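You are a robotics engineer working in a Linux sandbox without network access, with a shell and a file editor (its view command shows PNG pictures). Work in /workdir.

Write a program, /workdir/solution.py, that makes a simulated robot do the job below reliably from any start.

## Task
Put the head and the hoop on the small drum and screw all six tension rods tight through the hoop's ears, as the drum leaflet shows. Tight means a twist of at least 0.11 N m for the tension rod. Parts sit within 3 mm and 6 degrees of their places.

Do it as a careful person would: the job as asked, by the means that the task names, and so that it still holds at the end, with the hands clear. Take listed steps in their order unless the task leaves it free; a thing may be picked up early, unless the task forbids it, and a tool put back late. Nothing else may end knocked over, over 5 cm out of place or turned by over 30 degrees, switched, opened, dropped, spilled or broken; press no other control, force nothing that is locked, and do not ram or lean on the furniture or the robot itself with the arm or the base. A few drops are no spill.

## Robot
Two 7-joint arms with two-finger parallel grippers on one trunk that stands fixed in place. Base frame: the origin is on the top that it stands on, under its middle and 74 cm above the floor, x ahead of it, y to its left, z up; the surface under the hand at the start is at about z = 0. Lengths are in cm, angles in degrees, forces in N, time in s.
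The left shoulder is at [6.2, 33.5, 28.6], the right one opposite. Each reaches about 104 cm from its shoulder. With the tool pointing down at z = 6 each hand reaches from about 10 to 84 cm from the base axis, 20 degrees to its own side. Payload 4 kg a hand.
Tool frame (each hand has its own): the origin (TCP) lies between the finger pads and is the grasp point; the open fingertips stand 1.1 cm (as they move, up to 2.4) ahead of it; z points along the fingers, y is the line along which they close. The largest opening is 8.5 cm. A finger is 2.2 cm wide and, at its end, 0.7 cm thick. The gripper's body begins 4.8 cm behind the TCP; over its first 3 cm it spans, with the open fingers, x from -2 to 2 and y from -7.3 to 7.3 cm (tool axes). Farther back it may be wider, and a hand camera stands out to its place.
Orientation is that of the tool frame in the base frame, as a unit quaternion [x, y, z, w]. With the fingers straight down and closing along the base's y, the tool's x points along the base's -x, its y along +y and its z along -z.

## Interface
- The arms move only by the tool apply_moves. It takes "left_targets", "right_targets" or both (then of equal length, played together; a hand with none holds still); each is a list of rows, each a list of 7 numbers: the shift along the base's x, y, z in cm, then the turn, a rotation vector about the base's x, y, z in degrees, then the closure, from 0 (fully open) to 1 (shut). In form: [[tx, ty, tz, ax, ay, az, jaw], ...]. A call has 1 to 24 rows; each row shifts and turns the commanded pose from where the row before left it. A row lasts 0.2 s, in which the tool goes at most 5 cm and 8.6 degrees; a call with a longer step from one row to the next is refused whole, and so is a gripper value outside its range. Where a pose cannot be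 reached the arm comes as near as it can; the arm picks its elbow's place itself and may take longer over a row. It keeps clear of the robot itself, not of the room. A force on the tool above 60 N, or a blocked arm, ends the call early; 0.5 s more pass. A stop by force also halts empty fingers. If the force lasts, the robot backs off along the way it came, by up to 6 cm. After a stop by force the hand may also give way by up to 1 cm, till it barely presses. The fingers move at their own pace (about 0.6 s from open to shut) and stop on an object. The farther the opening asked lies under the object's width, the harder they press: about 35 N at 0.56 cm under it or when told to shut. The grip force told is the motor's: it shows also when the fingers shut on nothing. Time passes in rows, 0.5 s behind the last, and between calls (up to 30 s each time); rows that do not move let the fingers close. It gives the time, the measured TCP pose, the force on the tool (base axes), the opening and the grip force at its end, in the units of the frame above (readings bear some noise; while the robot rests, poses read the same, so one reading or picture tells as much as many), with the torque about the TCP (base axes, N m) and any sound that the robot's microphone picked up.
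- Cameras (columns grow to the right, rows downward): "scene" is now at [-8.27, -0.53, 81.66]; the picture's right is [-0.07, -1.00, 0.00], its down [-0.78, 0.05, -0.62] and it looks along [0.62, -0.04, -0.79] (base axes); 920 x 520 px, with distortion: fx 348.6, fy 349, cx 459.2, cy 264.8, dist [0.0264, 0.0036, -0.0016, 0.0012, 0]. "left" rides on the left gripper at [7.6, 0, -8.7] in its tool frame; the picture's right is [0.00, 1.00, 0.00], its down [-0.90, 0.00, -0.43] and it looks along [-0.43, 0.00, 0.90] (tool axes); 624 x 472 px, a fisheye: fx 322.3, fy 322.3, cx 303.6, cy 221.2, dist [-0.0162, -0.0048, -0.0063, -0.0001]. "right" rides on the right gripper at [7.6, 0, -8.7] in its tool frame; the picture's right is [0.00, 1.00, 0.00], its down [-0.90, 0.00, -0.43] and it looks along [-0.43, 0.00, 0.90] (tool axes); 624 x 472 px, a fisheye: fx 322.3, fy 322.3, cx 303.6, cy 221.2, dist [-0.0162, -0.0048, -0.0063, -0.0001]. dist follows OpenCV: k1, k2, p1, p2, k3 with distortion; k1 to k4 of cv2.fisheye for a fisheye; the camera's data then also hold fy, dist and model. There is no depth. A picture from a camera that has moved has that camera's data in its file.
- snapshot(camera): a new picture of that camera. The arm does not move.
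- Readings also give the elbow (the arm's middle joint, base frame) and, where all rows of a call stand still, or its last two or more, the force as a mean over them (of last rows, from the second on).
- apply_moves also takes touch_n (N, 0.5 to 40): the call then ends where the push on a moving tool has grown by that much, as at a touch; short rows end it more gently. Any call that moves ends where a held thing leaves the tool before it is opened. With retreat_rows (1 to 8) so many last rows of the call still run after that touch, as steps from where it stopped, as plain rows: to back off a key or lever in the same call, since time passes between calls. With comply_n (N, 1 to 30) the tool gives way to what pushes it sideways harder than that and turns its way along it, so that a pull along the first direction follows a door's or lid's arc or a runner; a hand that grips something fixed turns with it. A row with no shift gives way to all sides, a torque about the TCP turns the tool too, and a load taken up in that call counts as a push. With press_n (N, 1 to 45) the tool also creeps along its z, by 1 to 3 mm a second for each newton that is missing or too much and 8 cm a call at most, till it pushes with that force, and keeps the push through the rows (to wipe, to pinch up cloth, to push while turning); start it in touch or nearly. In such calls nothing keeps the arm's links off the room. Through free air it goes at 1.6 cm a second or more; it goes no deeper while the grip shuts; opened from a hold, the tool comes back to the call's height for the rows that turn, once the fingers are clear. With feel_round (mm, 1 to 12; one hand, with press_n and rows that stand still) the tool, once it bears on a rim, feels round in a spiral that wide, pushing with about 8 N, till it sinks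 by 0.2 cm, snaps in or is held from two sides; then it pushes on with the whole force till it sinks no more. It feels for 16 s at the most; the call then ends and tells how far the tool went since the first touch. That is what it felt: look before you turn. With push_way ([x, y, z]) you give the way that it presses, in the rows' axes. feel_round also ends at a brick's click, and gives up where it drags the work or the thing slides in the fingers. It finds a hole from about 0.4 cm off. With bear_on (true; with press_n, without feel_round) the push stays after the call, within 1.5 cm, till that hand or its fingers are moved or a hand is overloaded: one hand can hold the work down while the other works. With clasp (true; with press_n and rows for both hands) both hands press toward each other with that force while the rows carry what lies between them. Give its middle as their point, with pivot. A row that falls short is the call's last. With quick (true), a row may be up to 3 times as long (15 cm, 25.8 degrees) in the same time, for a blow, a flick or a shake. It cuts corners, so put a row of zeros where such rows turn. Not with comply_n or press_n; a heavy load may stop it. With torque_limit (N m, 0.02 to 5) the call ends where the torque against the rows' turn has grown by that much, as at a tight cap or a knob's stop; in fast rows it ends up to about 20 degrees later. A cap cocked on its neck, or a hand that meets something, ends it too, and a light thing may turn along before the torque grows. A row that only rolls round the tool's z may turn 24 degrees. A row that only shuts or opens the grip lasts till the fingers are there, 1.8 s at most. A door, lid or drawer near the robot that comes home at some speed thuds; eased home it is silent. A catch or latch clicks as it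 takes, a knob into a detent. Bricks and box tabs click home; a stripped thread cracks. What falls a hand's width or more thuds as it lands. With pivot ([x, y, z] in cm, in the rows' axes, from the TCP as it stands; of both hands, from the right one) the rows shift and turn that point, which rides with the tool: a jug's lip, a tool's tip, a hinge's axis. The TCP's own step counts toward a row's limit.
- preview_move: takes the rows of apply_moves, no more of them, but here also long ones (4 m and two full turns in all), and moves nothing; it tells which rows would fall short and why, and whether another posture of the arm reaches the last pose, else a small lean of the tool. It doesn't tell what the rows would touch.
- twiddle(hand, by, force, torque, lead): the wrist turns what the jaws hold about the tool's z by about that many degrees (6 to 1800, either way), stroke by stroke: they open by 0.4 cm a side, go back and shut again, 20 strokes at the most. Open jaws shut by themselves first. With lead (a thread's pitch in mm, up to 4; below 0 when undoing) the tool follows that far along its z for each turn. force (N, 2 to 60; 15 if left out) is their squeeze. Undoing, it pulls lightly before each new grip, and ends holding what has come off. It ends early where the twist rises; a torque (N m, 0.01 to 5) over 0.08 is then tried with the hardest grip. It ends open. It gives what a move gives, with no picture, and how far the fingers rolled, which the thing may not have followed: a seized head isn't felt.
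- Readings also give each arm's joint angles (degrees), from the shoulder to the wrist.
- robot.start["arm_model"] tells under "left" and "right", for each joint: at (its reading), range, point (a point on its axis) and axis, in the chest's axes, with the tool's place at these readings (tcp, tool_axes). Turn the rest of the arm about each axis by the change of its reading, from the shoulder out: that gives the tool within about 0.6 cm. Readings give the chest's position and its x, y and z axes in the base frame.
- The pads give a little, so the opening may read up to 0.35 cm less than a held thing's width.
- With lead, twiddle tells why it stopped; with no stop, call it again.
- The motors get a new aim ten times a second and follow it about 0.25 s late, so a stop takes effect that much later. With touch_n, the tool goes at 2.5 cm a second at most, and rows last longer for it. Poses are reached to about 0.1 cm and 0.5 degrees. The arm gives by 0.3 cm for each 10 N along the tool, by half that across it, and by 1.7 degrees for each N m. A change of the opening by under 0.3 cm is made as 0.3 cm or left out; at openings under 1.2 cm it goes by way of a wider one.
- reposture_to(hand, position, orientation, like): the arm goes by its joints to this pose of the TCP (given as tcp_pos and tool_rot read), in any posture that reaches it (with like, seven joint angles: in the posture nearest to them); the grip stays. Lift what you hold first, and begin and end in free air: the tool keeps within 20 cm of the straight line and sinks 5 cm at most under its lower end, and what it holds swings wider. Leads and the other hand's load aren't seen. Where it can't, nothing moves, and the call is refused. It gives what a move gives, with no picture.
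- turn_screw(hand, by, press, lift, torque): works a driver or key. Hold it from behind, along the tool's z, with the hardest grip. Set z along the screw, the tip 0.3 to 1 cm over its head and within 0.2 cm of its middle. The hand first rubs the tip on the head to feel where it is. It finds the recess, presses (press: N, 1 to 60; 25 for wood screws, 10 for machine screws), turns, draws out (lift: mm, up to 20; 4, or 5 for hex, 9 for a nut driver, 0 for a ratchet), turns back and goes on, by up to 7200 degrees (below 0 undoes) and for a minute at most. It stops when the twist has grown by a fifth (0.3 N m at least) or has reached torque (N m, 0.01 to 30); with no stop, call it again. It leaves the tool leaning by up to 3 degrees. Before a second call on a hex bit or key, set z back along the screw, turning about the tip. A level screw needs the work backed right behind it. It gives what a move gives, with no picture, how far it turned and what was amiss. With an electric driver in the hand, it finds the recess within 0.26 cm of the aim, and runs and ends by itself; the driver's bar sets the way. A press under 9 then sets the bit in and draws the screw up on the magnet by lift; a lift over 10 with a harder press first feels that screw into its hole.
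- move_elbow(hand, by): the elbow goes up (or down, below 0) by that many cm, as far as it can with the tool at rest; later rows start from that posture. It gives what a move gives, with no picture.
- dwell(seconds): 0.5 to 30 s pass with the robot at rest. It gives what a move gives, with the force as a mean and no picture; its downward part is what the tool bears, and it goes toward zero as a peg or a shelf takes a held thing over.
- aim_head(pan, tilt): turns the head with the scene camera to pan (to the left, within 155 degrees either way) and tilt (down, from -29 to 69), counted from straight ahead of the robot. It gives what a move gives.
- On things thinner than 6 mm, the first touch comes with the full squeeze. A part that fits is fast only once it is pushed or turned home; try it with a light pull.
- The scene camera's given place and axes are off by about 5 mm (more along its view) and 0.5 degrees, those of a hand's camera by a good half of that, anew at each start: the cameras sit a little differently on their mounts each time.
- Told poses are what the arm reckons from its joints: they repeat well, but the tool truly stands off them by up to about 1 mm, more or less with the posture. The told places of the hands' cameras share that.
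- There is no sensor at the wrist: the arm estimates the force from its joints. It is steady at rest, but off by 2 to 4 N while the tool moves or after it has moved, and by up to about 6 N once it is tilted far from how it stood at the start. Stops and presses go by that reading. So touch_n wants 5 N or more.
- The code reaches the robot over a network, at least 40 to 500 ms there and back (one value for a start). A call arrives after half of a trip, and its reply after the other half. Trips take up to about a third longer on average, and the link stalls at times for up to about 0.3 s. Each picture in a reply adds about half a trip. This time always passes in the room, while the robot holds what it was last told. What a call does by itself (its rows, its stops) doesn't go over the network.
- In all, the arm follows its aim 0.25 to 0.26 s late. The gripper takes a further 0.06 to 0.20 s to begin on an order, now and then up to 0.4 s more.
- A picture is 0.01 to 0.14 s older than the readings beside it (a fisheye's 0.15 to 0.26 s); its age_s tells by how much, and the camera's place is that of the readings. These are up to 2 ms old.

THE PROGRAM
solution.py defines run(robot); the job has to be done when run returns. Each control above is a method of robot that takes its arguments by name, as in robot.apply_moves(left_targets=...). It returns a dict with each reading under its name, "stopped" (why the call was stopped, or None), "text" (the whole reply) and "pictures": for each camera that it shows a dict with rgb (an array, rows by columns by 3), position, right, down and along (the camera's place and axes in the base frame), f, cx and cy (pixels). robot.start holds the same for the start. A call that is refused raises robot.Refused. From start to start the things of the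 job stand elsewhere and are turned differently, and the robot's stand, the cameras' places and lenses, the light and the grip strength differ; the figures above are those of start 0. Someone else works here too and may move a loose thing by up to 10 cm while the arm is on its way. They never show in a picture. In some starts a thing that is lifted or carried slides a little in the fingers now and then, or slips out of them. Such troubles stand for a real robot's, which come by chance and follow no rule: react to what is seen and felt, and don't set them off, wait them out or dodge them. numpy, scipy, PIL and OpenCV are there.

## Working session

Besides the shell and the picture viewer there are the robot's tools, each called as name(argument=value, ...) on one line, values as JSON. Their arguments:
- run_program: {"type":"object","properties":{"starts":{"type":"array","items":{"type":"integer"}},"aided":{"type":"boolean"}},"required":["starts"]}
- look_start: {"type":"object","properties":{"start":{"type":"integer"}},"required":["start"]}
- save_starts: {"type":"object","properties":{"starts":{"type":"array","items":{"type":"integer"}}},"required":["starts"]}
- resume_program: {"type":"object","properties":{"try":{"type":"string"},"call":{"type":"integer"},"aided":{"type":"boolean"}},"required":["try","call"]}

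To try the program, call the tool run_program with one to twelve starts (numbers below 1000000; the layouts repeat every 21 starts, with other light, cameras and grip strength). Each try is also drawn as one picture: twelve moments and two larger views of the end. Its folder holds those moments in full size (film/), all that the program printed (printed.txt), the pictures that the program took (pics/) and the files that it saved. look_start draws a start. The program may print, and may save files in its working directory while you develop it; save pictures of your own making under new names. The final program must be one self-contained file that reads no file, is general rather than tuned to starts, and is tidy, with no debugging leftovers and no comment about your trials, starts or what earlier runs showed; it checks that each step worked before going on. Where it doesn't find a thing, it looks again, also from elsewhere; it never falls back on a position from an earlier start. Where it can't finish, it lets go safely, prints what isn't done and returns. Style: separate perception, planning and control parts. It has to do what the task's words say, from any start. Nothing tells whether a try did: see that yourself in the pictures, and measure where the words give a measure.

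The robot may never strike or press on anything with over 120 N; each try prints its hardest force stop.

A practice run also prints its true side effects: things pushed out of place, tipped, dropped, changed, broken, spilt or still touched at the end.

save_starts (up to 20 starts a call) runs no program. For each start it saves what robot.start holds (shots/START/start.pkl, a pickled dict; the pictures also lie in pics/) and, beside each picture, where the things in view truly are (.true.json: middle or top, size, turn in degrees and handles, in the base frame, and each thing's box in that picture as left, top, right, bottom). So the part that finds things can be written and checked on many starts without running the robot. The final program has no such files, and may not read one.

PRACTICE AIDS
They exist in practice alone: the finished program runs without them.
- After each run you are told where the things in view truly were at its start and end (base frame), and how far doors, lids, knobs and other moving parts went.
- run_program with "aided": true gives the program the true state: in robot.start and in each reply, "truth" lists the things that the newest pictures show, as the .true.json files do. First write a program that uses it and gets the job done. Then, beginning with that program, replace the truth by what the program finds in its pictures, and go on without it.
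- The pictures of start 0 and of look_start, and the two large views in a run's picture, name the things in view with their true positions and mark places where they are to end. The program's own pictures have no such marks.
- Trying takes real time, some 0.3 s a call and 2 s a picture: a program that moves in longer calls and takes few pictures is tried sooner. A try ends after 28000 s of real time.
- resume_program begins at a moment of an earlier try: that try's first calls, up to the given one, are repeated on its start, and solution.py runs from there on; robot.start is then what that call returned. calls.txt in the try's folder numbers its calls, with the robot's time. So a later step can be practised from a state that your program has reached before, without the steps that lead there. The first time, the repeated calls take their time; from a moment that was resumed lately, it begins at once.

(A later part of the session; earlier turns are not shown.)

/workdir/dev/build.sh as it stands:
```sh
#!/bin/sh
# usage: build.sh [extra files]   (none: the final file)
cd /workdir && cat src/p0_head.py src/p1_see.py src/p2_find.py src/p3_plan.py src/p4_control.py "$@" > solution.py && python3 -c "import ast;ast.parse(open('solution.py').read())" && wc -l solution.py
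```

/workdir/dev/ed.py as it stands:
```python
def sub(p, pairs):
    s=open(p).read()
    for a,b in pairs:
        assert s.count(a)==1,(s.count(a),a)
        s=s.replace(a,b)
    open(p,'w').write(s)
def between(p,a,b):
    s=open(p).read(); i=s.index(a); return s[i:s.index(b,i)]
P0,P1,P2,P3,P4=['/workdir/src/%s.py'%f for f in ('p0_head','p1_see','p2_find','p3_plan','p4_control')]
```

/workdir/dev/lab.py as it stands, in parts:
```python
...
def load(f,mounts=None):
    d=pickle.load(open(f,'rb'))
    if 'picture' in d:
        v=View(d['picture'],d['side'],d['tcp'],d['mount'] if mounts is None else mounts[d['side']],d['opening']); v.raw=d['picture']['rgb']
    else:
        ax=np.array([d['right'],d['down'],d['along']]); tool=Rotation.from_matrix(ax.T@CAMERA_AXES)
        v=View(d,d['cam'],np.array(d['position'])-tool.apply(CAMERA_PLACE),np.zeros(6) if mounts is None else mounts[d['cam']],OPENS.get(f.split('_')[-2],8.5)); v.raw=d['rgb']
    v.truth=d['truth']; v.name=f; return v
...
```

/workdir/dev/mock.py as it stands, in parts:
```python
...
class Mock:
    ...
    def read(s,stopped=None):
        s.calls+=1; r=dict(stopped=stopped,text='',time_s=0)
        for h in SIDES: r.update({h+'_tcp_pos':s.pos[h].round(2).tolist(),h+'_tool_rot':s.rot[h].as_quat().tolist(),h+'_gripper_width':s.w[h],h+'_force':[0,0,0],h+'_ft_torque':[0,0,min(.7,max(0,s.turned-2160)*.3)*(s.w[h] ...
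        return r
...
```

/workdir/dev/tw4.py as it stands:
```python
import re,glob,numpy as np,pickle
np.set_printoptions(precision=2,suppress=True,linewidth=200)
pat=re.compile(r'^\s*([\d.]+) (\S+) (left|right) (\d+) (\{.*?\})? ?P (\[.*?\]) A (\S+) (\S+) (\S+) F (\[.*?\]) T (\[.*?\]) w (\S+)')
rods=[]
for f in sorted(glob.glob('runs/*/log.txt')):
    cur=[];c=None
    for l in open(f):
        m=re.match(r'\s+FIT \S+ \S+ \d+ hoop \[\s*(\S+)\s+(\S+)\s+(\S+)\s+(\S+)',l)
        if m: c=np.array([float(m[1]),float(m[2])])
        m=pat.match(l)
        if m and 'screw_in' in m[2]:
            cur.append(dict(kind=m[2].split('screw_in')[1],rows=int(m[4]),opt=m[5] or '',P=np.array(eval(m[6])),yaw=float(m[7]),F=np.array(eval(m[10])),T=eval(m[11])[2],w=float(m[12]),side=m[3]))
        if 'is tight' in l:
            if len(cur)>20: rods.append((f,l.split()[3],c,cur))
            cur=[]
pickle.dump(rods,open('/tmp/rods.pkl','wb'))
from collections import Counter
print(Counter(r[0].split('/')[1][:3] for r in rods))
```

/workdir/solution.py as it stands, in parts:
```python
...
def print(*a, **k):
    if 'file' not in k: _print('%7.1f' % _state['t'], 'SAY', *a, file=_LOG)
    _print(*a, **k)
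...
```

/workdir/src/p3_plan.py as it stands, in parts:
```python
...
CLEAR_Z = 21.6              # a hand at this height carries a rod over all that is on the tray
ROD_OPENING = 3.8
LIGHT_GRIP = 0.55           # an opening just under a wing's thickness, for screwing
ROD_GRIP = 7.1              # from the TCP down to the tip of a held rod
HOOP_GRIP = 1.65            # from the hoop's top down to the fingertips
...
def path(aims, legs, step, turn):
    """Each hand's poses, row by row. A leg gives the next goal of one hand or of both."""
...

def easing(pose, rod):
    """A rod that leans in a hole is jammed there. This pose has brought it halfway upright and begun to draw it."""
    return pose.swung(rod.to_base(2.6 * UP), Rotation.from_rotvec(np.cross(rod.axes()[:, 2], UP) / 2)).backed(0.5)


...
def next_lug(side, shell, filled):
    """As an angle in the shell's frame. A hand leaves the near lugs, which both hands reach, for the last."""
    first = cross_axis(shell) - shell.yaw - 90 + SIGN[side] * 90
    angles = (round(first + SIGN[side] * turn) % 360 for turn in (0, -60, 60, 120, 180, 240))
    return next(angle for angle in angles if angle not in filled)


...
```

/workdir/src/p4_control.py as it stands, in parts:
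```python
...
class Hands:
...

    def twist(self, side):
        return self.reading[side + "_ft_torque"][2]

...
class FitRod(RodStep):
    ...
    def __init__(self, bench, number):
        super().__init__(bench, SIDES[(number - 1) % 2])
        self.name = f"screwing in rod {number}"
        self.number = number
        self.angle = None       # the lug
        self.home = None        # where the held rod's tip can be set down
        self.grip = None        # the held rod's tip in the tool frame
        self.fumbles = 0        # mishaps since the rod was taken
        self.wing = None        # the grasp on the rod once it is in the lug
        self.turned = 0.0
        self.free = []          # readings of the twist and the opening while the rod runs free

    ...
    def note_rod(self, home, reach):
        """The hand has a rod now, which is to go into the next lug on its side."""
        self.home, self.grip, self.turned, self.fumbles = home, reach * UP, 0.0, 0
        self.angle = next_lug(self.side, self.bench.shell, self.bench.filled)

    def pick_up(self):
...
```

```bash
cd /workdir && cp dev/old/final_029.py solution.py; grep -h "shut\|set_in.approach" runs/033_start37/log.txt | sed -e 's/.* w /w /' -e 's/ J7.*//' | sort | uniq -c | sort -rn | head -6; grep -h "shut\|set_in.approach" runs/033_start55/log.txt | sed -e 's/.* w /w /' -e 's/ J7.*//' | sort | uniq -c | sort -rn | head -6; python3 dev/tw4.py; cat > dev/tw6.py <<'E'
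import pickle,sys,numpy as np
rods=pickle.load(open('/tmp/rods.pkl','rb'))
for f,n,c,cur in rods:
    if not any(k in f for k in sys.argv[1:]): continue
    fast=[e for e in cur if e['kind']=='.turn' and '0.35' in e['opt']]
    r=fast[-1]['P'][:2]-c; r/=np.linalg.norm(r); t=np.array([r[1],-r[0]])
    med=lambda k: np.median([k(e) for e in fast])
    T0,w0,F0=med(lambda e:e['T']),med(lambda e:e['w']),med(lambda e:e['F'][:2]@t)
    i=max(k for k,e in enumerate(cur) if e is fast[-1])
    print(f.split('/')[1],n,'w%.2f sd%.3f'%(w0,np.std([e['w'] for e in fast[1:]])),' '.join('%s%.2f/%.2f/%.0f'%(e['kind'][1],e['T']-T0,e['w']-w0,e['F'][:2]@t-F0) for e in cur[i+1:] if e['kind'] in('.turn','.let_go'))[:200])
E
python3 dev/tw6.py 033_
```

```text
      6 w 0.8 G 34.6
      5 w 0.8 G 34.8
      5 w 0.8 G 34.1
      5 w 0.8 G 33.9
      4 w 0.8 G 35.2
      4 w 0.8 G 34.7
      7 w 0.81 G 18.8
      6 w 0.81 G 18.5
      5 w 0.81 G 19.3
      5 w 0.81 G 19.0
      5 w 0.81 G 18.9
      4 w 0.81 G 20.2
Counter({'019': 60, '028': 18, '033': 12, '032': 9, '020': 7, '031': 6})
033_start37 1 w0.80 sd0.000 t0.21/0.00/2 t0.20/0.00/1 t0.38/0.00/3 t0.44/0.04/3 l-0.03/2.99/-0
033_start37 2 w0.80 sd0.000 t0.25/0.00/1 t0.23/0.00/0 t0.35/0.00/3 t0.42/0.04/4 l0.10/2.99/-1
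033_start37 3 w0.80 sd0.000 t0.23/0.00/0 t0.16/0.00/-0 t0.19/0.00/-0 t0.35/0.04/1 t0.43/0.04/4 l-0.02/2.99/-1
033_start37 4 w0.80 sd0.000 t0.28/0.00/2 t0.21/0.00/3 t0.27/0.00/3 t0.59/0.04/3 l-0.07/2.99/1
033_start37 5 w0.80 sd0.000 t0.25/0.00/-0 t0.24/0.00/1 t0.26/0.00/2 t0.36/0.04/3 t0.45/0.04/4 l0.00/2.99/-1
033_start37 6 w0.80 sd0.000 t0.31/0.00/3 t0.26/0.00/3 t0.33/0.00/2 t0.62/0.04/4 l-0.01/2.99/2
033_start55 1 w0.81 sd0.000 t0.18/0.00/0 t0.23/0.00/1 t0.32/0.04/2 t0.49/0.04/2 l-0.05/3.04/1
033_start55 2 w0.81 sd0.000 t0.25/0.00/-1 t0.25/0.00/-1 t0.32/0.04/-1 t0.43/0.04/-0 l0.02/3.00/-1
033_start55 3 w0.81 sd0.000 t0.29/0.00/0 t0.30/0.00/-0 t0.35/0.04/-0 t0.52/0.04/-0 l0.11/3.04/0
033_start55 4 w0.81 sd0.000 t0.21/0.00/3 t0.19/0.00/2 t0.35/0.04/3 t0.46/0.04/3 l0.07/3.04/-1
033_start55 5 w0.81 sd0.000 t0.09/0.00/3 t0.13/0.00/2 t0.22/0.04/2 t0.33/0.08/2 l-0.09/3.04/2
033_start55 6 w0.81 sd0.000 t0.30/0.00/3 t0.31/0.00/3 t0.32/0.04/2 t0.44/0.04/3 l-0.04/3.04/1
```

```bash
cd /workdir && for s in 37 55; do grep -h "pick_up.pinch.shut" runs/033_start$s/log.txt | sed -e 's/.*shut //' -e 's/ P .* w / w /' -e 's/ J7.*//' | tr '\n' ';'; echo; grep -h "regrip.shut" runs/033_start$s/log.txt | sed -e 's/.*shut //' -e 's/ P .* w / /' -e 's/ J7.*//' | awk '{s[$1]+=$5;n[$1]++} END{for(k in s) print k, s[k]/n[k]}'; done; n=$(grep -n "Rod 1 is tight" runs/033_start37/log.txt | cut -d: -f1); sed -n "$((n-14)),${n}p" runs/033_start37/log.txt | grep -v OFF | sed -e 's/FitRod.screw_in.//' -e 's/ J7.*//' | cut -c1-170
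```

```text
left 1  w 0.8 G 44.5;right 1  w 0.8 G 43.4;left 1  w 0.8 G 44.0;right 1  w 0.8 G 44.1;left 1  w 0.8 G 43.4;right 1  w 0.8 G 43.7;
left 34.3424
right 34.2444
left 1  w 0.81 G 22.6;right 1  w 0.81 G 23.1;left 1  w 0.81 G 22.4;right 1  w 0.81 G 22.8;left 1  w 0.81 G 22.9;right 1  w 0.81 G 22.6;
left 18.9364
right 19.0833
  345.5 turn left 13 {'torque_limit': 0.35} P [50.05, 7.85, 14.03] A 101.6 -0.2 -0.4 F [2.1, 2.9, -0.2] T [0.02, 0.24, 0.14] w 0.8 G 34.0
  347.9 turn left 8 {'torque_limit': 0.4} P [50.04, 7.82, 14.05] A 90.5 -0.3 -0.2 F [2.0, 4.0, -1.0] T [-0.09, 0.1, 0.23] w 0.8 G 33.4
  348.9 turn left 1  P [50.04, 7.82, 14.05] A 89.5 -0.3 -0.3 F [1.2, 4.4, -0.3] T [-0.13, 0.1, 0.22] w 0.8 G 34.0
  349.9 turn left 1  P [50.09, 7.85, 14.03] A 88.7 -0.0 -0.3 F [3.2, 1.8, -1.7] T [0.04, 0.05, 0.4] w 0.8 G 34.3
  350.9 turn left 1  P [50.23, 7.78, 14.06] A 88.1 -0.1 -0.2 F [2.9, 1.4, -1.2] T [0.0, -0.04, 0.46] w 0.84 G 34.0
  353.0 let_go left 1  P [50.03, 7.76, 13.98] A 87.2 0.1 0.1 F [0.2, 0.9, 0.0] T [-0.11, 0.12, -0.01] w 3.79 G 0.0
  354.6 FitRod.rise left 4  P [50.02, 7.8, 21.64] A 87.2 0.2 -0.0 F [1.4, 0.9, -0.8] T [-0.1, 0.27, 0.05] w 3.79 G 0.0
  354.6 SAY Rod 1 is tight: it has borne 0.47 N m.
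```

```bash
cd /workdir && cat > /tmp/e.py <<'E'
import sys; sys.path.insert(0,'dev')
from ed import *
sub(P3,[('''LIGHT_GRIP = 0.55           # an opening just under a wing's thickness, for screwing
''',''),
('''def easing(pose, rod):
''','''def screwing_grip(full_force):
    """The opening that squeezes a wing with about 26 N. In a harder grip, a tight rod would drag the drum round."""
    return float(np.clip(1.35 - 26.0 / max(full_force, 1.0), 0.0, 0.7))


def easing(pose, rod):
''')])
s=open(P4).read().replace('LIGHT_GRIP','self.squeeze'); open(P4,'w').write(s)
sub(P4,[('''    def twist(self, side):
''','''    def grip_force(self, side):
        return self.reading[side + "_gripper_force"]

    def twist(self, side):
'''),
('''        self.turned = 0.0
        self.free = []''','''        self.squeeze = 0.0      # the opening asked for in that grasp
        self.turned = 0.0
        self.free = []'''),
('''        self.angle = next_lug(self.side, self.bench.shell, self.bench.filled)
''','''        self.squeeze = screwing_grip(self.hands.grip_force(self.side))
        self.angle = next_lug(self.side, self.bench.shell, self.bench.filled)
''')])
E
python3 /tmp/e.py; diff -r dev/old/src_029 src | grep -c '^[<>]'; grep -n "gripper_width" dev/mock.py | cut -c1-220; dev/build.sh dev/wrap.py
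```

```text
28
31:        for h in SIDES: r.update({h+'_tcp_pos':s.pos[h].round(2).tolist(),h+'_tool_rot':s.rot[h].as_quat().tolist(),h+'_gripper_width':s.w[h],h+'_force':[0,0,0],h+'_ft_torque':[0,0,min(.7,max(0,s.turned-2160)*.3)*(s.w
1925 solution.py
```

run_program(starts=[37,51,57,61], aided=true)

```text
start 37: the program ran to its end; ended at 1300 s after 618 calls; force stops 0; side effects: none; picture: runs/034_start37/film.png
truly, at the start (base frame, cm): drum head middle [47.0, -27.0, 4.5], turned 90.0 degrees; drum hoop middle [47.0, 24.0, 2.1], turned 90.0 degrees; tension rod middle [63.8, -16.5, 4.7], turned -180.0 degrees; tension rod middle [63.8, -23.0, 4.7], turned -180.0 degrees; tension rod middle [63.8, -29.5, 4.7], turned -180.0 degrees; tension rod middle [63.8, 13.5, 4.7], turned -180.0 degrees; tension rod middle [63.8, 20.0, 4.7], turned -180.0 degrees; tension rod middle [63.8, 26.5, 4.7], turned -180.0 degrees; small drum shell middle [50.0, -1.5, 5.3], turned 90.0 degrees; drum leaflet middle [20.3, 6.4, 13.3], turned 89.0 degrees; reel deck zero button middle [59.2, -67.5, 15.4], slid to -0.0 (shut 0.0, open 0.2); small drum tray middle [52.0, -1.5, 2.5], turned 90.0 degrees; reel deck stop button middle [63.4, -67.5, 15.4], slid to -0.0 (shut 0.0, open 0.2); reel deck play button middle [67.6, -67.5, 15.4], slid to -0.0 (shut 0.0, open 0.2); reel deck wind button middle [71.8, -67.5, 15.4], slid to -0.0 (shut 0.0, open 0.2); reel deck rewind button middle [76.0, -67.5, 15.4], slid to -0.0 (shut 0.0, open 0.2)
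truly, at the end (base frame, cm): drum head middle [49.7, -1.5, 9.0], turned 86.0 degrees; drum hoop middle [49.8, -1.5, 10.1], turned 86.0 degrees; tension rod middle [49.1, -10.8, 9.6], turned 86.0 degrees; tension rod middle [57.5, -6.7, 9.6], turned 87.0 degrees; tension rod middle [41.4, -5.6, 9.6], turned 86.0 degrees; tension rod middle [50.4, 7.8, 9.6], turned -94.0 degrees; tension rod middle [58.1, 2.6, 9.6], turned -94.0 degrees; tension rod middle [42.1, 3.7, 9.6], turned -94.0 degrees; small drum shell middle [49.8, -1.5, 5.3], turned 86.0 degrees; small drum tray middle [52.0, -1.5, 2.5], turned 90.0 degrees; drum leaflet middle [20.3, 6.4, 13.3], turned 89.0 degrees; reel deck zero button middle [59.2, -67.5, 15.4], slid to -0.0 (shut 0.0, open 0.2)
truly, parts that move: reel deck zero button slides from 0 (shut) to 2 (open) mm: -0 at the start, -0 to -0 on the way, -0 at the end; reel deck stop button slides from 0 (shut) to 2 (open) mm: -0 at the start, -0 to -0 on the way, -0 at the end; reel deck play button slides from 0 (shut) to 2 (open) mm: -0 at the start, -0 to -0 on the way, -0 at the end; reel deck wind button slides from 0 (shut) to 2 (open) mm: -0 at the start, -0 to -0 on the way, -0 at the end; reel deck rewind button slides from 0 (shut) to 2 (open) mm: -0 at the start, -0 to -0 on the way, -0 at the end
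Rod 1 is tight: it has borne 0.46 N m.
Rod 2 is tight: it has borne 0.45 N m.
Rod 3 is tight: it has borne 0.68 N m.
Trouble while screwing in rod 4: the fingers have missed the wing
Rod 4 is tight: it has borne 0.63 N m.
Rod 5 is tight: it has borne 0.42 N m.
Rod 6 is tight: it has borne 0.44 N m.
The drum is assembled.

start 51: the program ran to its end; ended at 1247 s after 603 calls; force stops 0; side effects: none; picture: runs/034_start51/film.png
truly, at the start (base frame, cm): drum head middle [47.0, -27.0, 4.5], turned 90.0 degrees; drum hoop middle [47.0, 24.0, 2.1], turned 90.0 degrees; tension rod middle [63.8, -16.5, 4.7], turned -180.0 degrees; tension rod middle [63.8, -23.0, 4.7], turned -180.0 degrees; tension rod middle [63.8, -29.5, 4.7], turned -180.0 degrees; tension rod middle [63.8, 13.5, 4.7], turned -180.0 degrees; tension rod middle [63.8, 20.0, 4.7], turned -180.0 degrees; tension rod middle [63.8, 26.5, 4.7], turned -180.0 degrees; drum leaflet middle [20.7, -2.3, 13.3], turned 94.0 degrees; small drum shell middle [50.0, -1.5, 5.3], turned 90.0 degrees; small drum tray middle [52.0, -1.5, 2.5], turned 90.0 degrees; reel deck zero button middle [59.2, -67.5, 15.4], slid to -0.0 (shut 0.0, open 0.2); reel deck stop button middle [63.4, -67.5, 15.4], slid to -0.0 (shut 0.0, open 0.2)
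truly, at the end (base frame, cm): drum head middle [50.0, -1.3, 9.0], turned 85.0 degrees; drum hoop middle [49.9, -1.3, 10.1], turned 86.0 degrees; tension rod middle [49.3, -10.6, 9.6], turned 85.0 degrees; tension rod middle [57.7, -6.6, 9.6], turned 86.0 degrees; tension rod middle [41.6, -5.4, 9.6], turned 85.0 degrees; tension rod middle [50.7, 7.9, 9.6], turned -95.0 degrees; tension rod middle [58.4, 2.7, 9.6], turned -94.0 degrees; tension rod middle [42.3, 3.9, 9.6], turned -94.0 degrees; small drum shell middle [50.0, -1.3, 5.3], turned 86.0 degrees; small drum tray middle [52.0, -1.5, 2.5], turned 90.0 degrees; drum leaflet middle [20.7, -2.3, 13.3], turned 94.0 degrees; reel deck zero button middle [59.2, -67.5, 15.4], slid to -0.0 (shut 0.0, open 0.2)
truly, parts that move: reel deck zero button slides from 0 (shut) to 2 (open) mm: -0 at the start, -0 to -0 on the way, -0 at the end; reel deck stop button slides from 0 (shut) to 2 (open) mm: -0 at the start, -0 to -0 on the way, -0 at the end; reel deck play button slides from 0 (shut) to 2 (open) mm: -0 at the start, -0 to -0 on the way, -0 at the end; reel deck wind button slides from 0 (shut) to 2 (open) mm: -0 at the start, -0 to -0 on the way, -0 at the end; reel deck rewind button slides from 0 (shut) to 2 (open) mm: -0 at the start, -0 to -0 on the way, -0 at the end
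Rod 1 is tight: it has borne 0.55 N m.
Rod 2 is tight: it has borne 0.52 N m.
Rod 3 is tight: it has borne 0.32 N m.
Rod 4 is tight: it has borne 0.55 N m.
Rod 5 is tight: it has borne 0.65 N m.
Rod 6 is tight: it has borne 0.66 N m.
The drum is assembled.

start 57: the program ran to its end; ended at 1144 s after 599 calls; force stops 0; side effects: none; picture: runs/034_start57/film.png
truly, at the start (base frame, cm): drum head middle [47.0, -27.0, 4.5], turned 90.0 degrees; drum hoop middle [47.0, 24.0, 2.1], turned 90.0 degrees; tension rod middle [63.8, -16.5, 4.7], turned -180.0 degrees; tension rod middle [63.8, -23.0, 4.7], turned -180.0 degrees; tension rod middle [63.8, -29.5, 4.7], turned -180.0 degrees; tension rod middle [63.8, 13.5, 4.7], turned -180.0 degrees; tension rod middle [63.8, 20.0, 4.7], turned -180.0 degrees; tension rod middle [63.8, 26.5, 4.7], turned -180.0 degrees; small drum shell middle [50.0, -1.5, 5.3], turned 90.0 degrees; drum leaflet middle [21.7, 4.7, 13.3], turned 85.0 degrees; small drum tray middle [52.0, -1.5, 2.5], turned 90.0 degrees; reel deck zero button middle [59.2, -67.5, 15.4], slid to -0.0 (shut 0.0, open 0.2); reel deck stop button middle [63.4, -67.5, 15.4], slid to -0.0 (shut 0.0, open 0.2); reel deck play button middle [67.6, -67.5, 15.4], slid to -0.0 (shut 0.0, open 0.2); reel deck wind button middle [71.8, -67.5, 15.4], slid to -0.0 (shut 0.0, open 0.2)
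truly, at the end (base frame, cm): drum head middle [50.1, -1.4, 9.0], turned 88.0 degrees; drum hoop middle [50.0, -1.4, 10.1], turned 88.0 degrees; tension rod middle [49.7, -10.6, 9.6], turned 88.0 degrees; tension rod middle [57.9, -6.3, 9.6], turned 88.0 degrees; tension rod middle [41.8, -5.7, 9.6], turned 88.0 degrees; tension rod middle [50.4, 7.9, 9.6], turned -92.0 degrees; tension rod middle [58.3, 3.0, 9.6], turned -92.0 degrees; tension rod middle [42.2, 3.6, 9.6], turned -91.0 degrees; small drum shell middle [50.1, -1.4, 5.3], turned 88.0 degrees; small drum tray middle [52.0, -1.5, 2.5], turned 90.0 degrees; drum leaflet middle [21.7, 4.7, 13.3], turned 85.0 degrees; reel deck zero button middle [59.2, -67.5, 15.4], slid to -0.0 (shut 0.0, open 0.2)
truly, parts that move: reel deck zero button slides from 0 (shut) to 2 (open) mm: -0 at the start, -0 to -0 on the way, -0 at the end; reel deck stop button slides from 0 (shut) to 2 (open) mm: -0 at the start, -0 to -0 on the way, -0 at the end; reel deck play button slides from 0 (shut) to 2 (open) mm: -0 at the start, -0 to -0 on the way, -0 at the end; reel deck wind button slides from 0 (shut) to 2 (open) mm: -0 at the start, -0 to -0 on the way, -0 at the end; reel deck rewind button slides from 0 (shut) to 2 (open) mm: -0 at the start, -0 to -0 on the way, -0 at the end
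Rod 1 is tight: it has borne 0.41 N m.
Rod 2 is tight: it has borne 0.46 N m.
Rod 3 is tight: it has borne 0.60 N m.
Rod 4 is tight: it has borne 0.45 N m.
Rod 5 is tight: it has borne 0.44 N m.
Rod 6 is tight: it has borne 0.51 N m.
The drum is assembled.

start 61: the program ran to its end; ended at 1474 s after 683 calls; force stops 0; side effects: none; picture: runs/034_start61/film.png
truly, at the start (base frame, cm): drum head middle [47.0, -17.0, 4.5], turned 90.0 degrees; drum hoop middle [47.0, 34.0, 2.1], turned 90.0 degrees; tension rod middle [63.8, -6.5, 4.7], turned -180.0 degrees; tension rod middle [63.8, -13.0, 4.7], turned -180.0 degrees; tension rod middle [63.8, -19.5, 4.7], turned -180.0 degrees; tension rod middle [63.8, 23.5, 4.7], turned -180.0 degrees; tension rod middle [63.8, 30.0, 4.7], turned -180.0 degrees; tension rod middle [63.8, 36.5, 4.7], turned -180.0 degrees; drum leaflet middle [19.0, 2.5, 13.3], turned 100.0 degrees; small drum shell middle [50.0, 8.5, 5.3], turned 90.0 degrees; small drum tray middle [52.0, 8.5, 2.5], turned 90.0 degrees
truly, at the end (base frame, cm): drum head middle [49.8, 8.7, 9.0], turned 85.0 degrees; drum hoop middle [49.7, 8.6, 10.1], turned 85.0 degrees; tension rod middle [49.0, -0.6, 9.6], turned 85.0 degrees; tension rod middle [57.4, 3.3, 9.6], turned 86.0 degrees; tension rod middle [41.4, 4.7, 9.6], turned 85.0 degrees; tension rod middle [50.6, 17.9, 9.6], turned 66.0 degrees; tension rod middle [58.2, 12.6, 9.6], turned -95.0 degrees; tension rod middle [42.2, 14.0, 9.6], turned -95.0 degrees; small drum shell middle [49.8, 8.6, 5.3], turned 85.0 degrees; small drum tray middle [52.0, 8.5, 2.5], turned 90.0 degrees; drum leaflet middle [19.0, 2.5, 13.3], turned 100.0 degrees; reel deck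 zero button middle [59.2, -57.5, 15.4], slid to -0.0 (shut 0.0, open 0.2)
truly, parts that move: reel deck zero button slides from 0 (shut) to 2 (open) mm: -0 at the start, -0 to -0 on the way, -0 at the end; reel deck stop button slides from 0 (shut) to 2 (open) mm: -0 at the start, -0 to -0 on the way, -0 at the end; reel deck play button slides from 0 (shut) to 2 (open) mm: -0 at the start, -0 to -0 on the way, -0 at the end; reel deck wind button slides from 0 (shut) to 2 (open) mm: -0 at the start, -0 to -0 on the way, -0 at the end; reel deck rewind button slides from 0 (shut) to 2 (open) mm: -0 at the start, -0 to -0 on the way, -0 at the end
Trouble while screwing in rod 1: stopped in row 1 (left hand): the held thing left the tool; the commanded pose is now the measured one
Rod 1 is tight: it has borne 0.44 N m.
Rod 2 is tight: it has borne 0.37 N m.
Rod 3 is tight: it has borne 0.48 N m.
Rod 4 is tight: it has borne 0.52 N m.
Rod 5 is tight: it has borne 0.50 N m.
Rod 6 is tight: it has borne 0.50 N m.
The drum is assembled.
```

```bash
cd /workdir && cp dev/old/final_029.py solution.py; for s in 37 61; do L=runs/034_start$s/log.txt; n=$(grep -n "Trouble" $L | head -1 | cut -d: -f1); sed -n "$((n-13)),$((n+1))p" $L | grep -v OFF | sed -e 's/FitRod.//' -e 's/ J7.*//' -e 's/ T \[.*\] w/ w/' | cut -c1-170; grep -h "regrip.shut" $L | sed -e 's/.* w / /' -e 's/ J7.*//' | awk '{printf "%s/%d ",$1,$3}' | cut -c1-420; echo; done
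```

```text
  806.0 screw_in.turn.regrip.shut right 1  P [57.72, -6.55, 14.01] A -110.0 -0.2 0.0 F [0.3, -1.6, -1.1] w 0.8 G 30.0
  809.8 screw_in.turn right 15 {'torque_limit': 0.35} P [57.66, -6.72, 13.98] A 69.5 0.1 -0.2 F [-1.8, -4.8, 0.2] w 0.8 G 30.3
  811.3 screw_in.turn.regrip right 1  P [57.7, -6.61, 14.01] A 70.0 0.1 -0.1 F [-1.1, -1.8, 0.2] w 3.79 G 0.0
  812.2 screw_in.turn.regrip right 1  P [57.7, -6.61, 14.01] A 70.0 0.1 -0.2 F [-1.1, -1.9, 0.2] w 3.79 G 0.0
  816.2 screw_in.turn.regrip right 15  P [57.66, -6.59, 14.0] A -110.0 0.2 -0.0 F [1.5, -0.5, -0.7] w 3.79 G 0.2
  817.7 screw_in.turn.regrip.shut right 1  P [57.71, -6.58, 14.03] A -110.0 0.2 -0.0 F [1.9, -0.1, -0.1] w 1.12 G 0.0
  817.7 SAY Trouble while screwing in rod 4: the fingers have missed the wing
  818.9 recover right 1  P [57.7, -6.59, 14.02] A -110.0 0.2 -0.0 F [1.8, -0.1, -0.2] w 3.79 G 0.1
0.8/2 0.8/1 0.8/1 0.8/1 0.8/30 0.8/1 0.8/1 0.8/1 0.8/30 0.8/30 0.8/30 0.8/2 0.8/1 0.8/1 0.8/1 0.8/30 0.8/29 0.8/7 0.8/2 0.8/1 0.8/29 0.8/1 0.8/30 0.8/2 0.8/2 0.8/1 0.8/1 0.8/30 0.8/0 0.8/7 0.8/2 0.8/30 0.8/30 0.8/2 0.8/2 0.8/1 0.8/1 0.8/1 0.8/30 1.12/0 0.8/1 0.8/31 0.8/6 0.8/2 0.8/1 0.8/30 0.8/1 0.8/1 0.8/0 0.8/0 0.8/0 0.8/0 0.8/7 0.8/2 0.8/0 0.8/1 0.8/0 0.8/1 0.8/0 0.8/1 0.8/0 0.8/30 0.8/1 0.8/30 0.8/0 0.8/2 0.8/30 

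  452.6 screw_in.turn.regrip left 1  P [49.94, 17.76, 14.02] A 69.9 -0.0 -0.2 F [1.3, -0.4, 0.7] w 3.79 G 0.0
  456.5 screw_in.turn.regrip left 15  P [49.9, 17.81, 14.0] A -110.0 0.0 0.0 F [1.4, -0.2, 0.4] w 3.79 G 0.2
  458.0 screw_in.turn.regrip.shut left 1  P [49.95, 17.8, 14.02] A -110.1 0.1 0.1 F [1.9, -0.1, 0.4] w 0.79 G 6.9
  459.1 screw_in.turn left 1  P [49.95, 17.8, 14.02] A -110.8 -0.1 0.1 F [1.5, -0.1, 0.3] w 0.84 G 7.7
  460.9 screw_in.turn left 1  P [50.0, 17.82, 14.01] A -111.4 0.0 0.2 F [1.9, -1.1, 0.9] w 0.84 G 43.6
  461.9 screw_in.turn left 1  P [49.99, 17.79, 14.0] A -112.8 -0.2 -0.1 F [1.9, -1.0, 1.2] w 0.89 G 28.2
    STOP stopped in row 1 (left hand): the held thing left the tool; the commanded pose is now the measured one
  461.9 SAY Trouble while screwing in rod 1: stopped in row 1 (left hand): the held thing left the tool; the commanded pose is now the measured one
  463.4 recover left 1  P [50.0, 17.79, 14.0] A -112.8 -0.2 -0.1 F [1.2, 0.5, 0.9] w 3.84 G 0.0
0.79/1 0.79/0 0.79/1 0.79/30 0.79/30 0.79/30 0.79/30 0.79/29 0.79/29 0.79/30 0.79/29 0.79/28 0.79/6 0.79/2 0.79/1 0.79/1 0.79/0 0.79/0 0.79/31 0.79/2 0.79/1 0.79/29 0.79/30 0.79/30 0.79/30 0.79/1 0.79/1 0.79/1 0.79/1 0.79/1 0.79/1 0.79/31 0.79/1 0.79/0 0.79/1 0.79/2 0.79/1 0.79/0 0.79/1 0.79/0 0.79/1 0.79/30 0.79/0 0.79/1 0.79/0 0.79/2 0.79/0 0.79/6 0.79/1 0.79/1 0.79/0 0.79/1 0.79/7 0.79/2 0.84/1 0.79/2 0.79/1 0.79/
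```

```bash
cd /workdir && for L in runs/033_start37 runs/033_start55 runs/034_start51 runs/034_start57 runs/034_start61; do echo -n "$L full: "; grep -h "pick_up.pinch.shut" $L/log.txt | sed -e 's/.* G //' -e 's/ J7.*//' | tr '\n' ' '; grep -h "regrip.shut" $L/log.txt | sed -e 's/.* w / /' -e 's/ J7.*//' | python3 -c "
import sys,numpy as np
a=np.array([[float(l.split()[0]),float(l.split()[2])] for l in sys.stdin]); print(' light: n',len(a),'w',a[:,0].min(),a[:,0].max(),'G min/med/max',a[:,1].min(),np.median(a[:,1]),a[:,1].max())"; done; grep -h "pick_up.pinch.shut" runs/0[12]*/log.txt | sed -e 's/.* w //' -e 's/ .*//' | sort | uniq -c
```

```text
runs/033_start37 full: 44.5 43.4 44.0 44.1 43.4 43.7  light: n 69 w 0.8 0.8 G min/med/max 33.0 34.3 35.9
runs/033_start55 full: 22.6 23.1 22.4 22.8 22.9 22.6  light: n 69 w 0.81 0.81 G min/med/max 17.0 19.0 20.2
runs/034_start51 full: 42.7 43.1 42.7 42.8 43.2 42.8  light: n 69 w 0.75 0.85 G min/med/max 0.1 2.0 30.2
runs/034_start57 full: 43.0 42.8 42.4 43.2 43.1 43.1  light: n 69 w 0.81 0.84 G min/med/max 0.0 2.5 31.1
runs/034_start61 full: 43.2 44.1 43.6 44.0 43.2 44.0  light: n 71 w 0.79 0.84 G min/med/max 0.4 1.7 31.1
     23 0.0
      1 0.76
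     32 0.79
     59 0.8
     52 0.81
     18 0.82
```

```bash
cd /workdir && cat > /tmp/e.py <<'E'
import sys; sys.path.insert(0,'dev')
from ed import *
sub(P3,[(between(P3,'def screwing_grip','def easing'),''),
('''ROD_OPENING = 3.8
''','''ROD_OPENING = 3.8
LIGHT_GRIP = 0.55           # an opening for screwing: in a harder grip, a tight rod would drag the drum round
''')])
sub(P4,[('''    def grip_force(self, side):
        return self.reading[side + "_gripper_force"]

''',''),
('''        self.squeeze = 0.0      # the opening asked for in that grasp
''',''),
('''        self.squeeze = screwing_grip(self.hands.grip_force(self.side))
''','')])
s=open(P4).read().replace('self.squeeze','LIGHT_GRIP'); open(P4,'w').write(s)
E
python3 /tmp/e.py; diff -r dev/old/src_029 src; python3 dev/mock.py 20 3 | tail -3; dev/build.sh dev/wrap.py
```

```text
diff -r dev/old/src_029/p3_plan.py src/p3_plan.py
9a10
> LIGHT_GRIP = 0.55           # an opening for screwing: in a harder grip, a tight rod would drag the drum round
diff -r dev/old/src_029/p4_control.py src/p4_control.py
467c467
<     def pinch(self, pose):
---
>     def pinch(self, pose, opening=0.0):
472c472
<         self.shut()
---
>         self.shut(opening)
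474,475c474,475
<     def shut(self):
<         self.hands.set_opening(self.side, 0.0)
---
>     def shut(self, opening):
>         self.hands.set_opening(self.side, opening)
706c706
<         self.wing = Pose(at_height(tip, LUG_MOUTH_Z + ROD_GRIP), aim.yaw, opening=0.0)
---
>         self.wing = Pose(at_height(tip, LUG_MOUTH_Z + ROD_GRIP), aim.yaw)
716,717c716,717
<         self.pinch(pose)
<         self.wing = pose.opened(0.0)
---
>         self.pinch(pose, LIGHT_GRIP)
>         self.wing = pose
728c728
<         self.shut()
---
>         self.shut(LIGHT_GRIP)
775c775
<                     self.shut()
---
>                     self.shut(LIGHT_GRIP)
134 Trouble while screwing in rod 3: the fingers have missed the wing
134 Trouble while screwing in rod 5: the fingers have missed the wing
133 Trouble while screwing in rod 4: the fingers have missed the wing
1916 solution.py
```

run_program(starts=[37,51,57,61,56,42], aided=true)

```text
start 37: the program ran to its end; ended at 1273 s after 600 calls; force stops 0; side effects: none; picture: runs/035_start37/film.png
truly, at the start (base frame, cm): drum head middle [47.0, -27.0, 4.5], turned 90.0 degrees; drum hoop middle [47.0, 24.0, 2.1], turned 90.0 degrees; tension rod middle [63.8, -16.5, 4.7], turned -180.0 degrees; tension rod middle [63.8, -23.0, 4.7], turned -180.0 degrees; tension rod middle [63.8, -29.5, 4.7], turned -180.0 degrees; tension rod middle [63.8, 13.5, 4.7], turned -180.0 degrees; tension rod middle [63.8, 20.0, 4.7], turned -180.0 degrees; tension rod middle [63.8, 26.5, 4.7], turned -180.0 degrees; small drum shell middle [50.0, -1.5, 5.3], turned 90.0 degrees; drum leaflet middle [20.3, 6.4, 13.3], turned 89.0 degrees; reel deck zero button middle [59.2, -67.5, 15.4], slid to -0.0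 (shut 0.0, open 0.2); small drum tray middle [52.0, -1.5, 2.5], turned 90.0 degrees; reel deck stop button middle [63.4, -67.5, 15.4], slid to -0.0 (shut 0.0, open 0.2); reel deck play button middle [67.6, -67.5, 15.4], slid to -0.0 (shut 0.0, open 0.2); reel deck wind button middle [71.8, -67.5, 15.4], slid to -0.0 (shut 0.0, open 0.2); reel deck rewind button middle [76.0, -67.5, 15.4], slid to -0.0 (shut 0.0, open 0.2)
truly, at the end (base frame, cm): drum head middle [50.1, -1.4, 9.0], turned 85.0 degrees; drum hoop middle [50.1, -1.4, 10.1], turned 85.0 degrees; tension rod middle [49.2, -10.7, 9.6], turned 84.0 degrees; tension rod middle [57.6, -6.8, 9.6], turned 85.0 degrees; tension rod middle [41.6, -5.2, 9.6], turned 85.0 degrees; tension rod middle [51.0, 7.8, 9.6], turned -96.0 degrees; tension rod middle [58.6, 2.4, 9.6], turned -96.0 degrees; tension rod middle [42.5, 4.0, 9.6], turned -96.0 degrees; small drum shell middle [50.1, -1.4, 5.3], turned 84.0 degrees; small drum tray middle [52.0, -1.5, 2.5], turned 90.0 degrees; drum leaflet middle [20.3, 6.4, 13.3], turned 89.0 degrees; reel deck zero button middle [59.2, -67.5, 15.4], slid to -0.0 (shut 0.0, open 0.2)
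truly, parts that move: reel deck zero button slides from 0 (shut) to 2 (open) mm: -0 at the start, -0 to -0 on the way, -0 at the end; reel deck stop button slides from 0 (shut) to 2 (open) mm: -0 at the start, -0 to -0 on the way, -0 at the end; reel deck play button slides from 0 (shut) to 2 (open) mm: -0 at the start, -0 to -0 on the way, -0 at the end; reel deck wind button slides from 0 (shut) to 2 (open) mm: -0 at the start, -0 to -0 on the way, -0 at the end; reel deck rewind button slides from 0 (shut) to 2 (open) mm: -0 at the start, -0 to -0 on the way, -0 at the end
Rod 1 is tight: it has borne 0.49 N m.
Rod 2 is tight: it has borne 0.51 N m.
Rod 3 is tight: it has borne 0.47 N m.
Rod 4 is tight: it has borne 0.47 N m.
Rod 5 is tight: it has borne 0.56 N m.
Rod 6 is tight: it has borne 0.44 N m.
The drum is assembled.

start 51: the program ran to its end; ended at 1268 s after 610 calls; force stops 0; side effects: none; picture: runs/035_start51/film.png
truly, at the start (base frame, cm): drum head middle [47.0, -27.0, 4.5], turned 90.0 degrees; drum hoop middle [47.0, 24.0, 2.1], turned 90.0 degrees; tension rod middle [63.8, -16.5, 4.7], turned -180.0 degrees; tension rod middle [63.8, -23.0, 4.7], turned -180.0 degrees; tension rod middle [63.8, -29.5, 4.7], turned -180.0 degrees; tension rod middle [63.8, 13.5, 4.7], turned -180.0 degrees; tension rod middle [63.8, 20.0, 4.7], turned -180.0 degrees; tension rod middle [63.8, 26.5, 4.7], turned -180.0 degrees; drum leaflet middle [20.7, -2.3, 13.3], turned 94.0 degrees; small drum shell middle [50.0, -1.5, 5.3], turned 90.0 degrees; small drum tray middle [52.0, -1.5, 2.5], turned 90.0 degrees; reel deck zero button middle [59.2, -67.5, 15.4], slid to -0.0 (shut 0.0, open 0.2); reel deck stop button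 middle [63.4, -67.5, 15.4], slid to -0.0 (shut 0.0, open 0.2)
truly, at the end (base frame, cm): drum head middle [50.1, -1.6, 9.0], turned 82.0 degrees; drum hoop middle [50.0, -1.5, 10.1], turned 82.0 degrees; tension rod middle [48.8, -10.8, 9.6], turned 82.0 degrees; tension rod middle [57.4, -7.3, 9.6], turned 82.0 degrees; tension rod middle [41.4, -5.1, 9.6], turned 82.0 degrees; tension rod middle [51.3, 7.6, 9.6], turned -98.0 degrees; tension rod middle [58.7, 1.9, 9.6], turned -97.0 degrees; tension rod middle [42.7, 4.2, 9.6], turned -98.0 degrees; small drum shell middle [50.1, -1.6, 5.3], turned 82.0 degrees; small drum tray middle [52.0, -1.5, 2.5], turned 90.0 degrees; drum leaflet middle [20.7, -2.3, 13.3], turned 94.0 degrees; reel deck zero button middle [59.2, -67.5, 15.4], slid to -0.0 (shut 0.0, open 0.2)
truly, parts that move: reel deck zero button slides from 0 (shut) to 2 (open) mm: -0 at the start, -0 to -0 on the way, -0 at the end; reel deck stop button slides from 0 (shut) to 2 (open) mm: -0 at the start, -0 to -0 on the way, -0 at the end; reel deck play button slides from 0 (shut) to 2 (open) mm: -0 at the start, -0 to -0 on the way, -0 at the end; reel deck wind button slides from 0 (shut) to 2 (open) mm: -0 at the start, -0 to -0 on the way, -0 at the end; reel deck rewind button slides from 0 (shut) to 2 (open) mm: -0 at the start, -0 to -0 on the way, -0 at the end
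Rod 1 is tight: it has borne 0.37 N m.
Rod 2 is tight: it has borne 0.45 N m.
Rod 3 is tight: it has borne 0.56 N m.
Rod 4 is tight: it has borne 0.50 N m.
Rod 5 is tight: it has borne 0.48 N m.
Rod 6 is tight: it has borne 0.53 N m.
The drum is assembled.

start 57: the program ran to its end; ended at 1157 s after 607 calls; force stops 0; side effects: none; picture: runs/035_start57/film.png
truly, at the start (base frame, cm): drum head middle [47.0, -27.0, 4.5], turned 90.0 degrees; drum hoop middle [47.0, 24.0, 2.1], turned 90.0 degrees; tension rod middle [63.8, -16.5, 4.7], turned -180.0 degrees; tension rod middle [63.8, -23.0, 4.7], turned -180.0 degrees; tension rod middle [63.8, -29.5, 4.7], turned -180.0 degrees; tension rod middle [63.8, 13.5, 4.7], turned -180.0 degrees; tension rod middle [63.8, 20.0, 4.7], turned -180.0 degrees; tension rod middle [63.8, 26.5, 4.7], turned -180.0 degrees; small drum shell middle [50.0, -1.5, 5.3], turned 90.0 degrees; drum leaflet middle [21.7, 4.7, 13.3], turned 85.0 degrees; small drum tray middle [52.0, -1.5, 2.5], turned 90.0 degrees; reel deck zero button middle [59.2, -67.5, 15.4], slid to -0.0 (shut 0.0, open 0.2); reel deck stop button middle [63.4, -67.5, 15.4], slid to -0.0 (shut 0.0, open 0.2); reel deck play button middle [67.6, -67.5, 15.4], slid to -0.0 (shut 0.0, open 0.2); reel deck wind button middle [71.8, -67.5, 15.4], slid to -0.0 (shut 0.0, open 0.2)
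truly, at the end (base frame, cm): drum head middle [50.1, -1.3, 9.0], turned 84.0 degrees; drum hoop middle [50.0, -1.3, 10.1], turned 84.0 degrees; tension rod middle [49.1, -10.6, 9.6], turned 84.0 degrees; tension rod middle [57.6, -6.8, 9.6], turned 84.0 degrees; tension rod middle [41.6, -5.1, 9.6], turned 84.0 degrees; tension rod middle [51.0, 7.9, 9.6], turned -96.0 degrees; tension rod middle [58.6, 2.5, 9.6], turned -96.0 degrees; tension rod middle [42.5, 4.1, 9.6], turned -96.0 degrees; small drum shell middle [50.1, -1.3, 5.3], turned 84.0 degrees; small drum tray middle [52.0, -1.5, 2.5], turned 90.0 degrees; drum leaflet middle [21.7, 4.7, 13.3], turned 85.0 degrees; reel deck zero button middle [59.2, -67.5, 15.4], slid to -0.0 (shut 0.0, open 0.2)
truly, parts that move: reel deck zero button slides from 0 (shut) to 2 (open) mm: -0 at the start, -0 to -0 on the way, -0 at the end; reel deck stop button slides from 0 (shut) to 2 (open) mm: -0 at the start, -0 to -0 on the way, -0 at the end; reel deck play button slides from 0 (shut) to 2 (open) mm: -0 at the start, -0 to -0 on the way, -0 at the end; reel deck wind button slides from 0 (shut) to 2 (open) mm: -0 at the start, -0 to -0 on the way, -0 at the end; reel deck rewind button slides from 0 (shut) to 2 (open) mm: -0 at the start, -0 to -0 on the way, -0 at the end
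Rod 1 is tight: it has borne 0.49 N m.
Rod 2 is tight: it has borne 0.52 N m.
Rod 3 is tight: it has borne 0.48 N m.
Rod 4 is tight: it has borne 0.65 N m.
Rod 5 is tight: it has borne 0.53 N m.
Rod 6 is tight: it has borne 0.49 N m.
The drum is assembled.

start 61: the program ran to its end; ended at 1351 s after 602 calls; force stops 0; side effects: none; picture: runs/035_start61/film.png
truly, at the start (base frame, cm): drum head middle [47.0, -17.0, 4.5], turned 90.0 degrees; drum hoop middle [47.0, 34.0, 2.1], turned 90.0 degrees; tension rod middle [63.8, -6.5, 4.7], turned -180.0 degrees; tension rod middle [63.8, -13.0, 4.7], turned -180.0 degrees; tension rod middle [63.8, -19.5, 4.7], turned -180.0 degrees; tension rod middle [63.8, 23.5, 4.7], turned -180.0 degrees; tension rod middle [63.8, 30.0, 4.7], turned -180.0 degrees; tension rod middle [63.8, 36.5, 4.7], turned -180.0 degrees; drum leaflet middle [19.0, 2.5, 13.3], turned 100.0 degrees; small drum shell middle [50.0, 8.5, 5.3], turned 90.0 degrees; small drum tray middle [52.0, 8.5, 2.5], turned 90.0 degrees
truly, at the end (base frame, cm): drum head middle [49.9, 8.4, 9.0], turned 84.0 degrees; drum hoop middle [49.8, 8.5, 10.1], turned 85.0 degrees; tension rod middle [49.1, -0.8, 9.6], turned 85.0 degrees; tension rod middle [57.5, 3.1, 9.6], turned 85.0 degrees; tension rod middle [41.5, 4.6, 9.6], turned 85.0 degrees; tension rod middle [50.8, 17.7, 9.6], turned -95.0 degrees; tension rod middle [58.4, 12.3, 9.6], turned -96.0 degrees; tension rod middle [42.4, 13.9, 9.6], turned -95.0 degrees; small drum shell middle [50.0, 8.5, 5.3], turned 84.0 degrees; small drum tray middle [52.0, 8.5, 2.5], turned 90.0 degrees; drum leaflet middle [19.0, 2.5, 13.3], turned 100.0 degrees; reel deck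 zero button middle [59.2, -57.5, 15.4], slid to -0.0 (shut 0.0, open 0.2)
truly, parts that move: reel deck zero button slides from 0 (shut) to 2 (open) mm: -0 at the start, -0 to -0 on the way, -0 at the end; reel deck stop button slides from 0 (shut) to 2 (open) mm: -0 at the start, -0 to -0 on the way, -0 at the end; reel deck play button slides from 0 (shut) to 2 (open) mm: -0 at the start, -0 to -0 on the way, -0 at the end; reel deck wind button slides from 0 (shut) to 2 (open) mm: -0 at the start, -0 to -0 on the way, -0 at the end; reel deck rewind button slides from 0 (shut) to 2 (open) mm: -0 at the start, -0 to -0 on the way, -0 at the end
Rod 1 is tight: it has borne 0.48 N m.
Rod 2 is tight: it has borne 0.51 N m.
Rod 3 is tight: it has borne 0.45 N m.
Rod 4 is tight: it has borne 0.74 N m.
Rod 5 is tight: it has borne 0.49 N m.
Rod 6 is tight: it has borne 0.57 N m.
The drum is assembled.

start 56: the program ran to its end; ended at 1163 s after 625 calls; force stops 0; side effects: none; picture: runs/035_start56/film.png
truly, at the start (base frame, cm): drum head middle [47.0, -37.0, 4.5], turned 90.0 degrees; drum hoop middle [47.0, 14.0, 2.1], turned 90.0 degrees; tension rod middle [63.8, -26.5, 4.7], turned -180.0 degrees; tension rod middle [63.8, -33.0, 4.7], turned -180.0 degrees; tension rod middle [63.8, -39.5, 4.7], turned -180.0 degrees; tension rod middle [63.8, 3.5, 4.7], turned -180.0 degrees; tension rod middle [63.8, 10.0, 4.7], turned -180.0 degrees; tension rod middle [63.8, 16.5, 4.7], turned -180.0 degrees; small drum shell middle [50.0, -11.5, 5.3], turned 90.0 degrees; drum leaflet middle [20.5, -0.2, 13.3], turned 82.0 degrees; small drum tray middle [52.0, -11.5, 2.5], turned 90.0 degrees
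truly, at the end (base frame, cm): drum head middle [50.0, -11.3, 9.0], turned 82.0 degrees; drum hoop middle [49.9, -11.3, 10.1], turned 82.0 degrees; tension rod middle [48.8, -20.5, 9.6], turned 82.0 degrees; tension rod middle [57.4, -17.0, 9.6], turned 82.0 degrees; tension rod middle [41.4, -14.8, 9.6], turned 83.0 degrees; tension rod middle [51.3, -2.1, 9.6], turned -97.0 degrees; tension rod middle [58.6, -7.8, 9.6], turned -98.0 degrees; tension rod middle [42.7, -5.6, 9.6], turned -98.0 degrees; small drum shell middle [50.0, -11.3, 5.3], turned 82.0 degrees; small drum tray middle [52.0, -11.5, 2.5], turned 90.0 degrees; drum leaflet middle [20.5, -0.2, 13.3], turned 82.0 degrees; reel deck zero button middle [59.2, -77.5, 15.4], slid to -0.0 (shut 0.0, open 0.2)
truly, parts that move: reel deck zero button slides from 0 (shut) to 2 (open) mm: -0 at the start, -0 to -0 on the way, -0 at the end; reel deck stop button slides from 0 (shut) to 2 (open) mm: -0 at the start, -0 to -0 on the way, -0 at the end; reel deck play button slides from 0 (shut) to 2 (open) mm: -0 at the start, -0 to -0 on the way, -0 at the end; reel deck wind button slides from 0 (shut) to 2 (open) mm: -0 at the start, -0 to -0 on the way, -0 at the end; reel deck rewind button slides from 0 (shut) to 2 (open) mm: -0 at the start, -0 to -0 on the way, -0 at the end
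Rod 1 is tight: it has borne 0.45 N m.
Rod 2 is tight: it has borne 0.62 N m.
Rod 3 is tight: it has borne 0.41 N m.
Rod 4 is tight: it has borne 0.56 N m.
Rod 5 is tight: it has borne 0.42 N m.
Rod 6 is tight: it has borne 0.43 N m.
The drum is assembled.

start 42: the program ran to its end; ended at 1333 s after 610 calls; force stops 0; side effects: none; picture: runs/035_start42/film.png
truly, at the start (base frame, cm): drum head middle [47.0, -27.0, 4.5], turned 90.0 degrees; drum hoop middle [47.0, 24.0, 2.1], turned 90.0 degrees; tension rod middle [63.8, -16.5, 4.7], turned -180.0 degrees; tension rod middle [63.8, -23.0, 4.7], turned -180.0 degrees; tension rod middle [63.8, -29.5, 4.7], turned -180.0 degrees; tension rod middle [63.8, 13.5, 4.7], turned -180.0 degrees; tension rod middle [63.8, 20.0, 4.7], turned -180.0 degrees; tension rod middle [63.8, 26.5, 4.7], turned -180.0 degrees; small drum shell middle [50.0, -1.5, 5.3], turned 90.0 degrees; small drum tray middle [52.0, -1.5, 2.5], turned 90.0 degrees; drum leaflet middle [19.0, -2.2, 13.3], turned 84.0 degrees
truly, at the end (base frame, cm): drum head middle [50.0, -1.0, 9.0], turned 79.0 degrees; drum hoop middle [49.9, -1.0, 10.1], turned 80.0 degrees; tension rod middle [57.0, -7.0, 9.6], turned 80.0 degrees; tension rod middle [48.3, -10.1, 9.6], turned 79.0 degrees; tension rod middle [41.2, -4.1, 9.6], turned 79.0 degrees; tension rod middle [51.7, 8.2, 9.6], turned -101.0 degrees; tension rod middle [58.7, 2.1, 9.6], turned -101.0 degrees; tension rod middle [42.9, 5.1, 9.6], turned -100.0 degrees; small drum shell middle [50.0, -1.0, 5.3], turned 79.0 degrees; small drum tray middle [52.0, -1.5, 2.5], turned 90.0 degrees
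truly, parts that move: reel deck zero button slides from 0 (shut) to 2 (open) mm: -0 at the start, -0 to -0 on the way, -0 at the end; reel deck stop button slides from 0 (shut) to 2 (open) mm: -0 at the start, -0 to -0 on the way, -0 at the end; reel deck rewind button slides from 0 (shut) to 2 (open) mm: -0 at the start, -0 to -0 on the way, -0 at the end
Rod 1 is tight: it has borne 0.54 N m.
Rod 2 is tight: it has borne 0.60 N m.
Rod 3 is tight: it has borne 0.53 N m.
Rod 4 is tight: it has borne 0.57 N m.
Rod 5 is tight: it has borne 0.54 N m.
Rod 6 is tight: it has borne 0.62 N m.
The drum is assembled.
```

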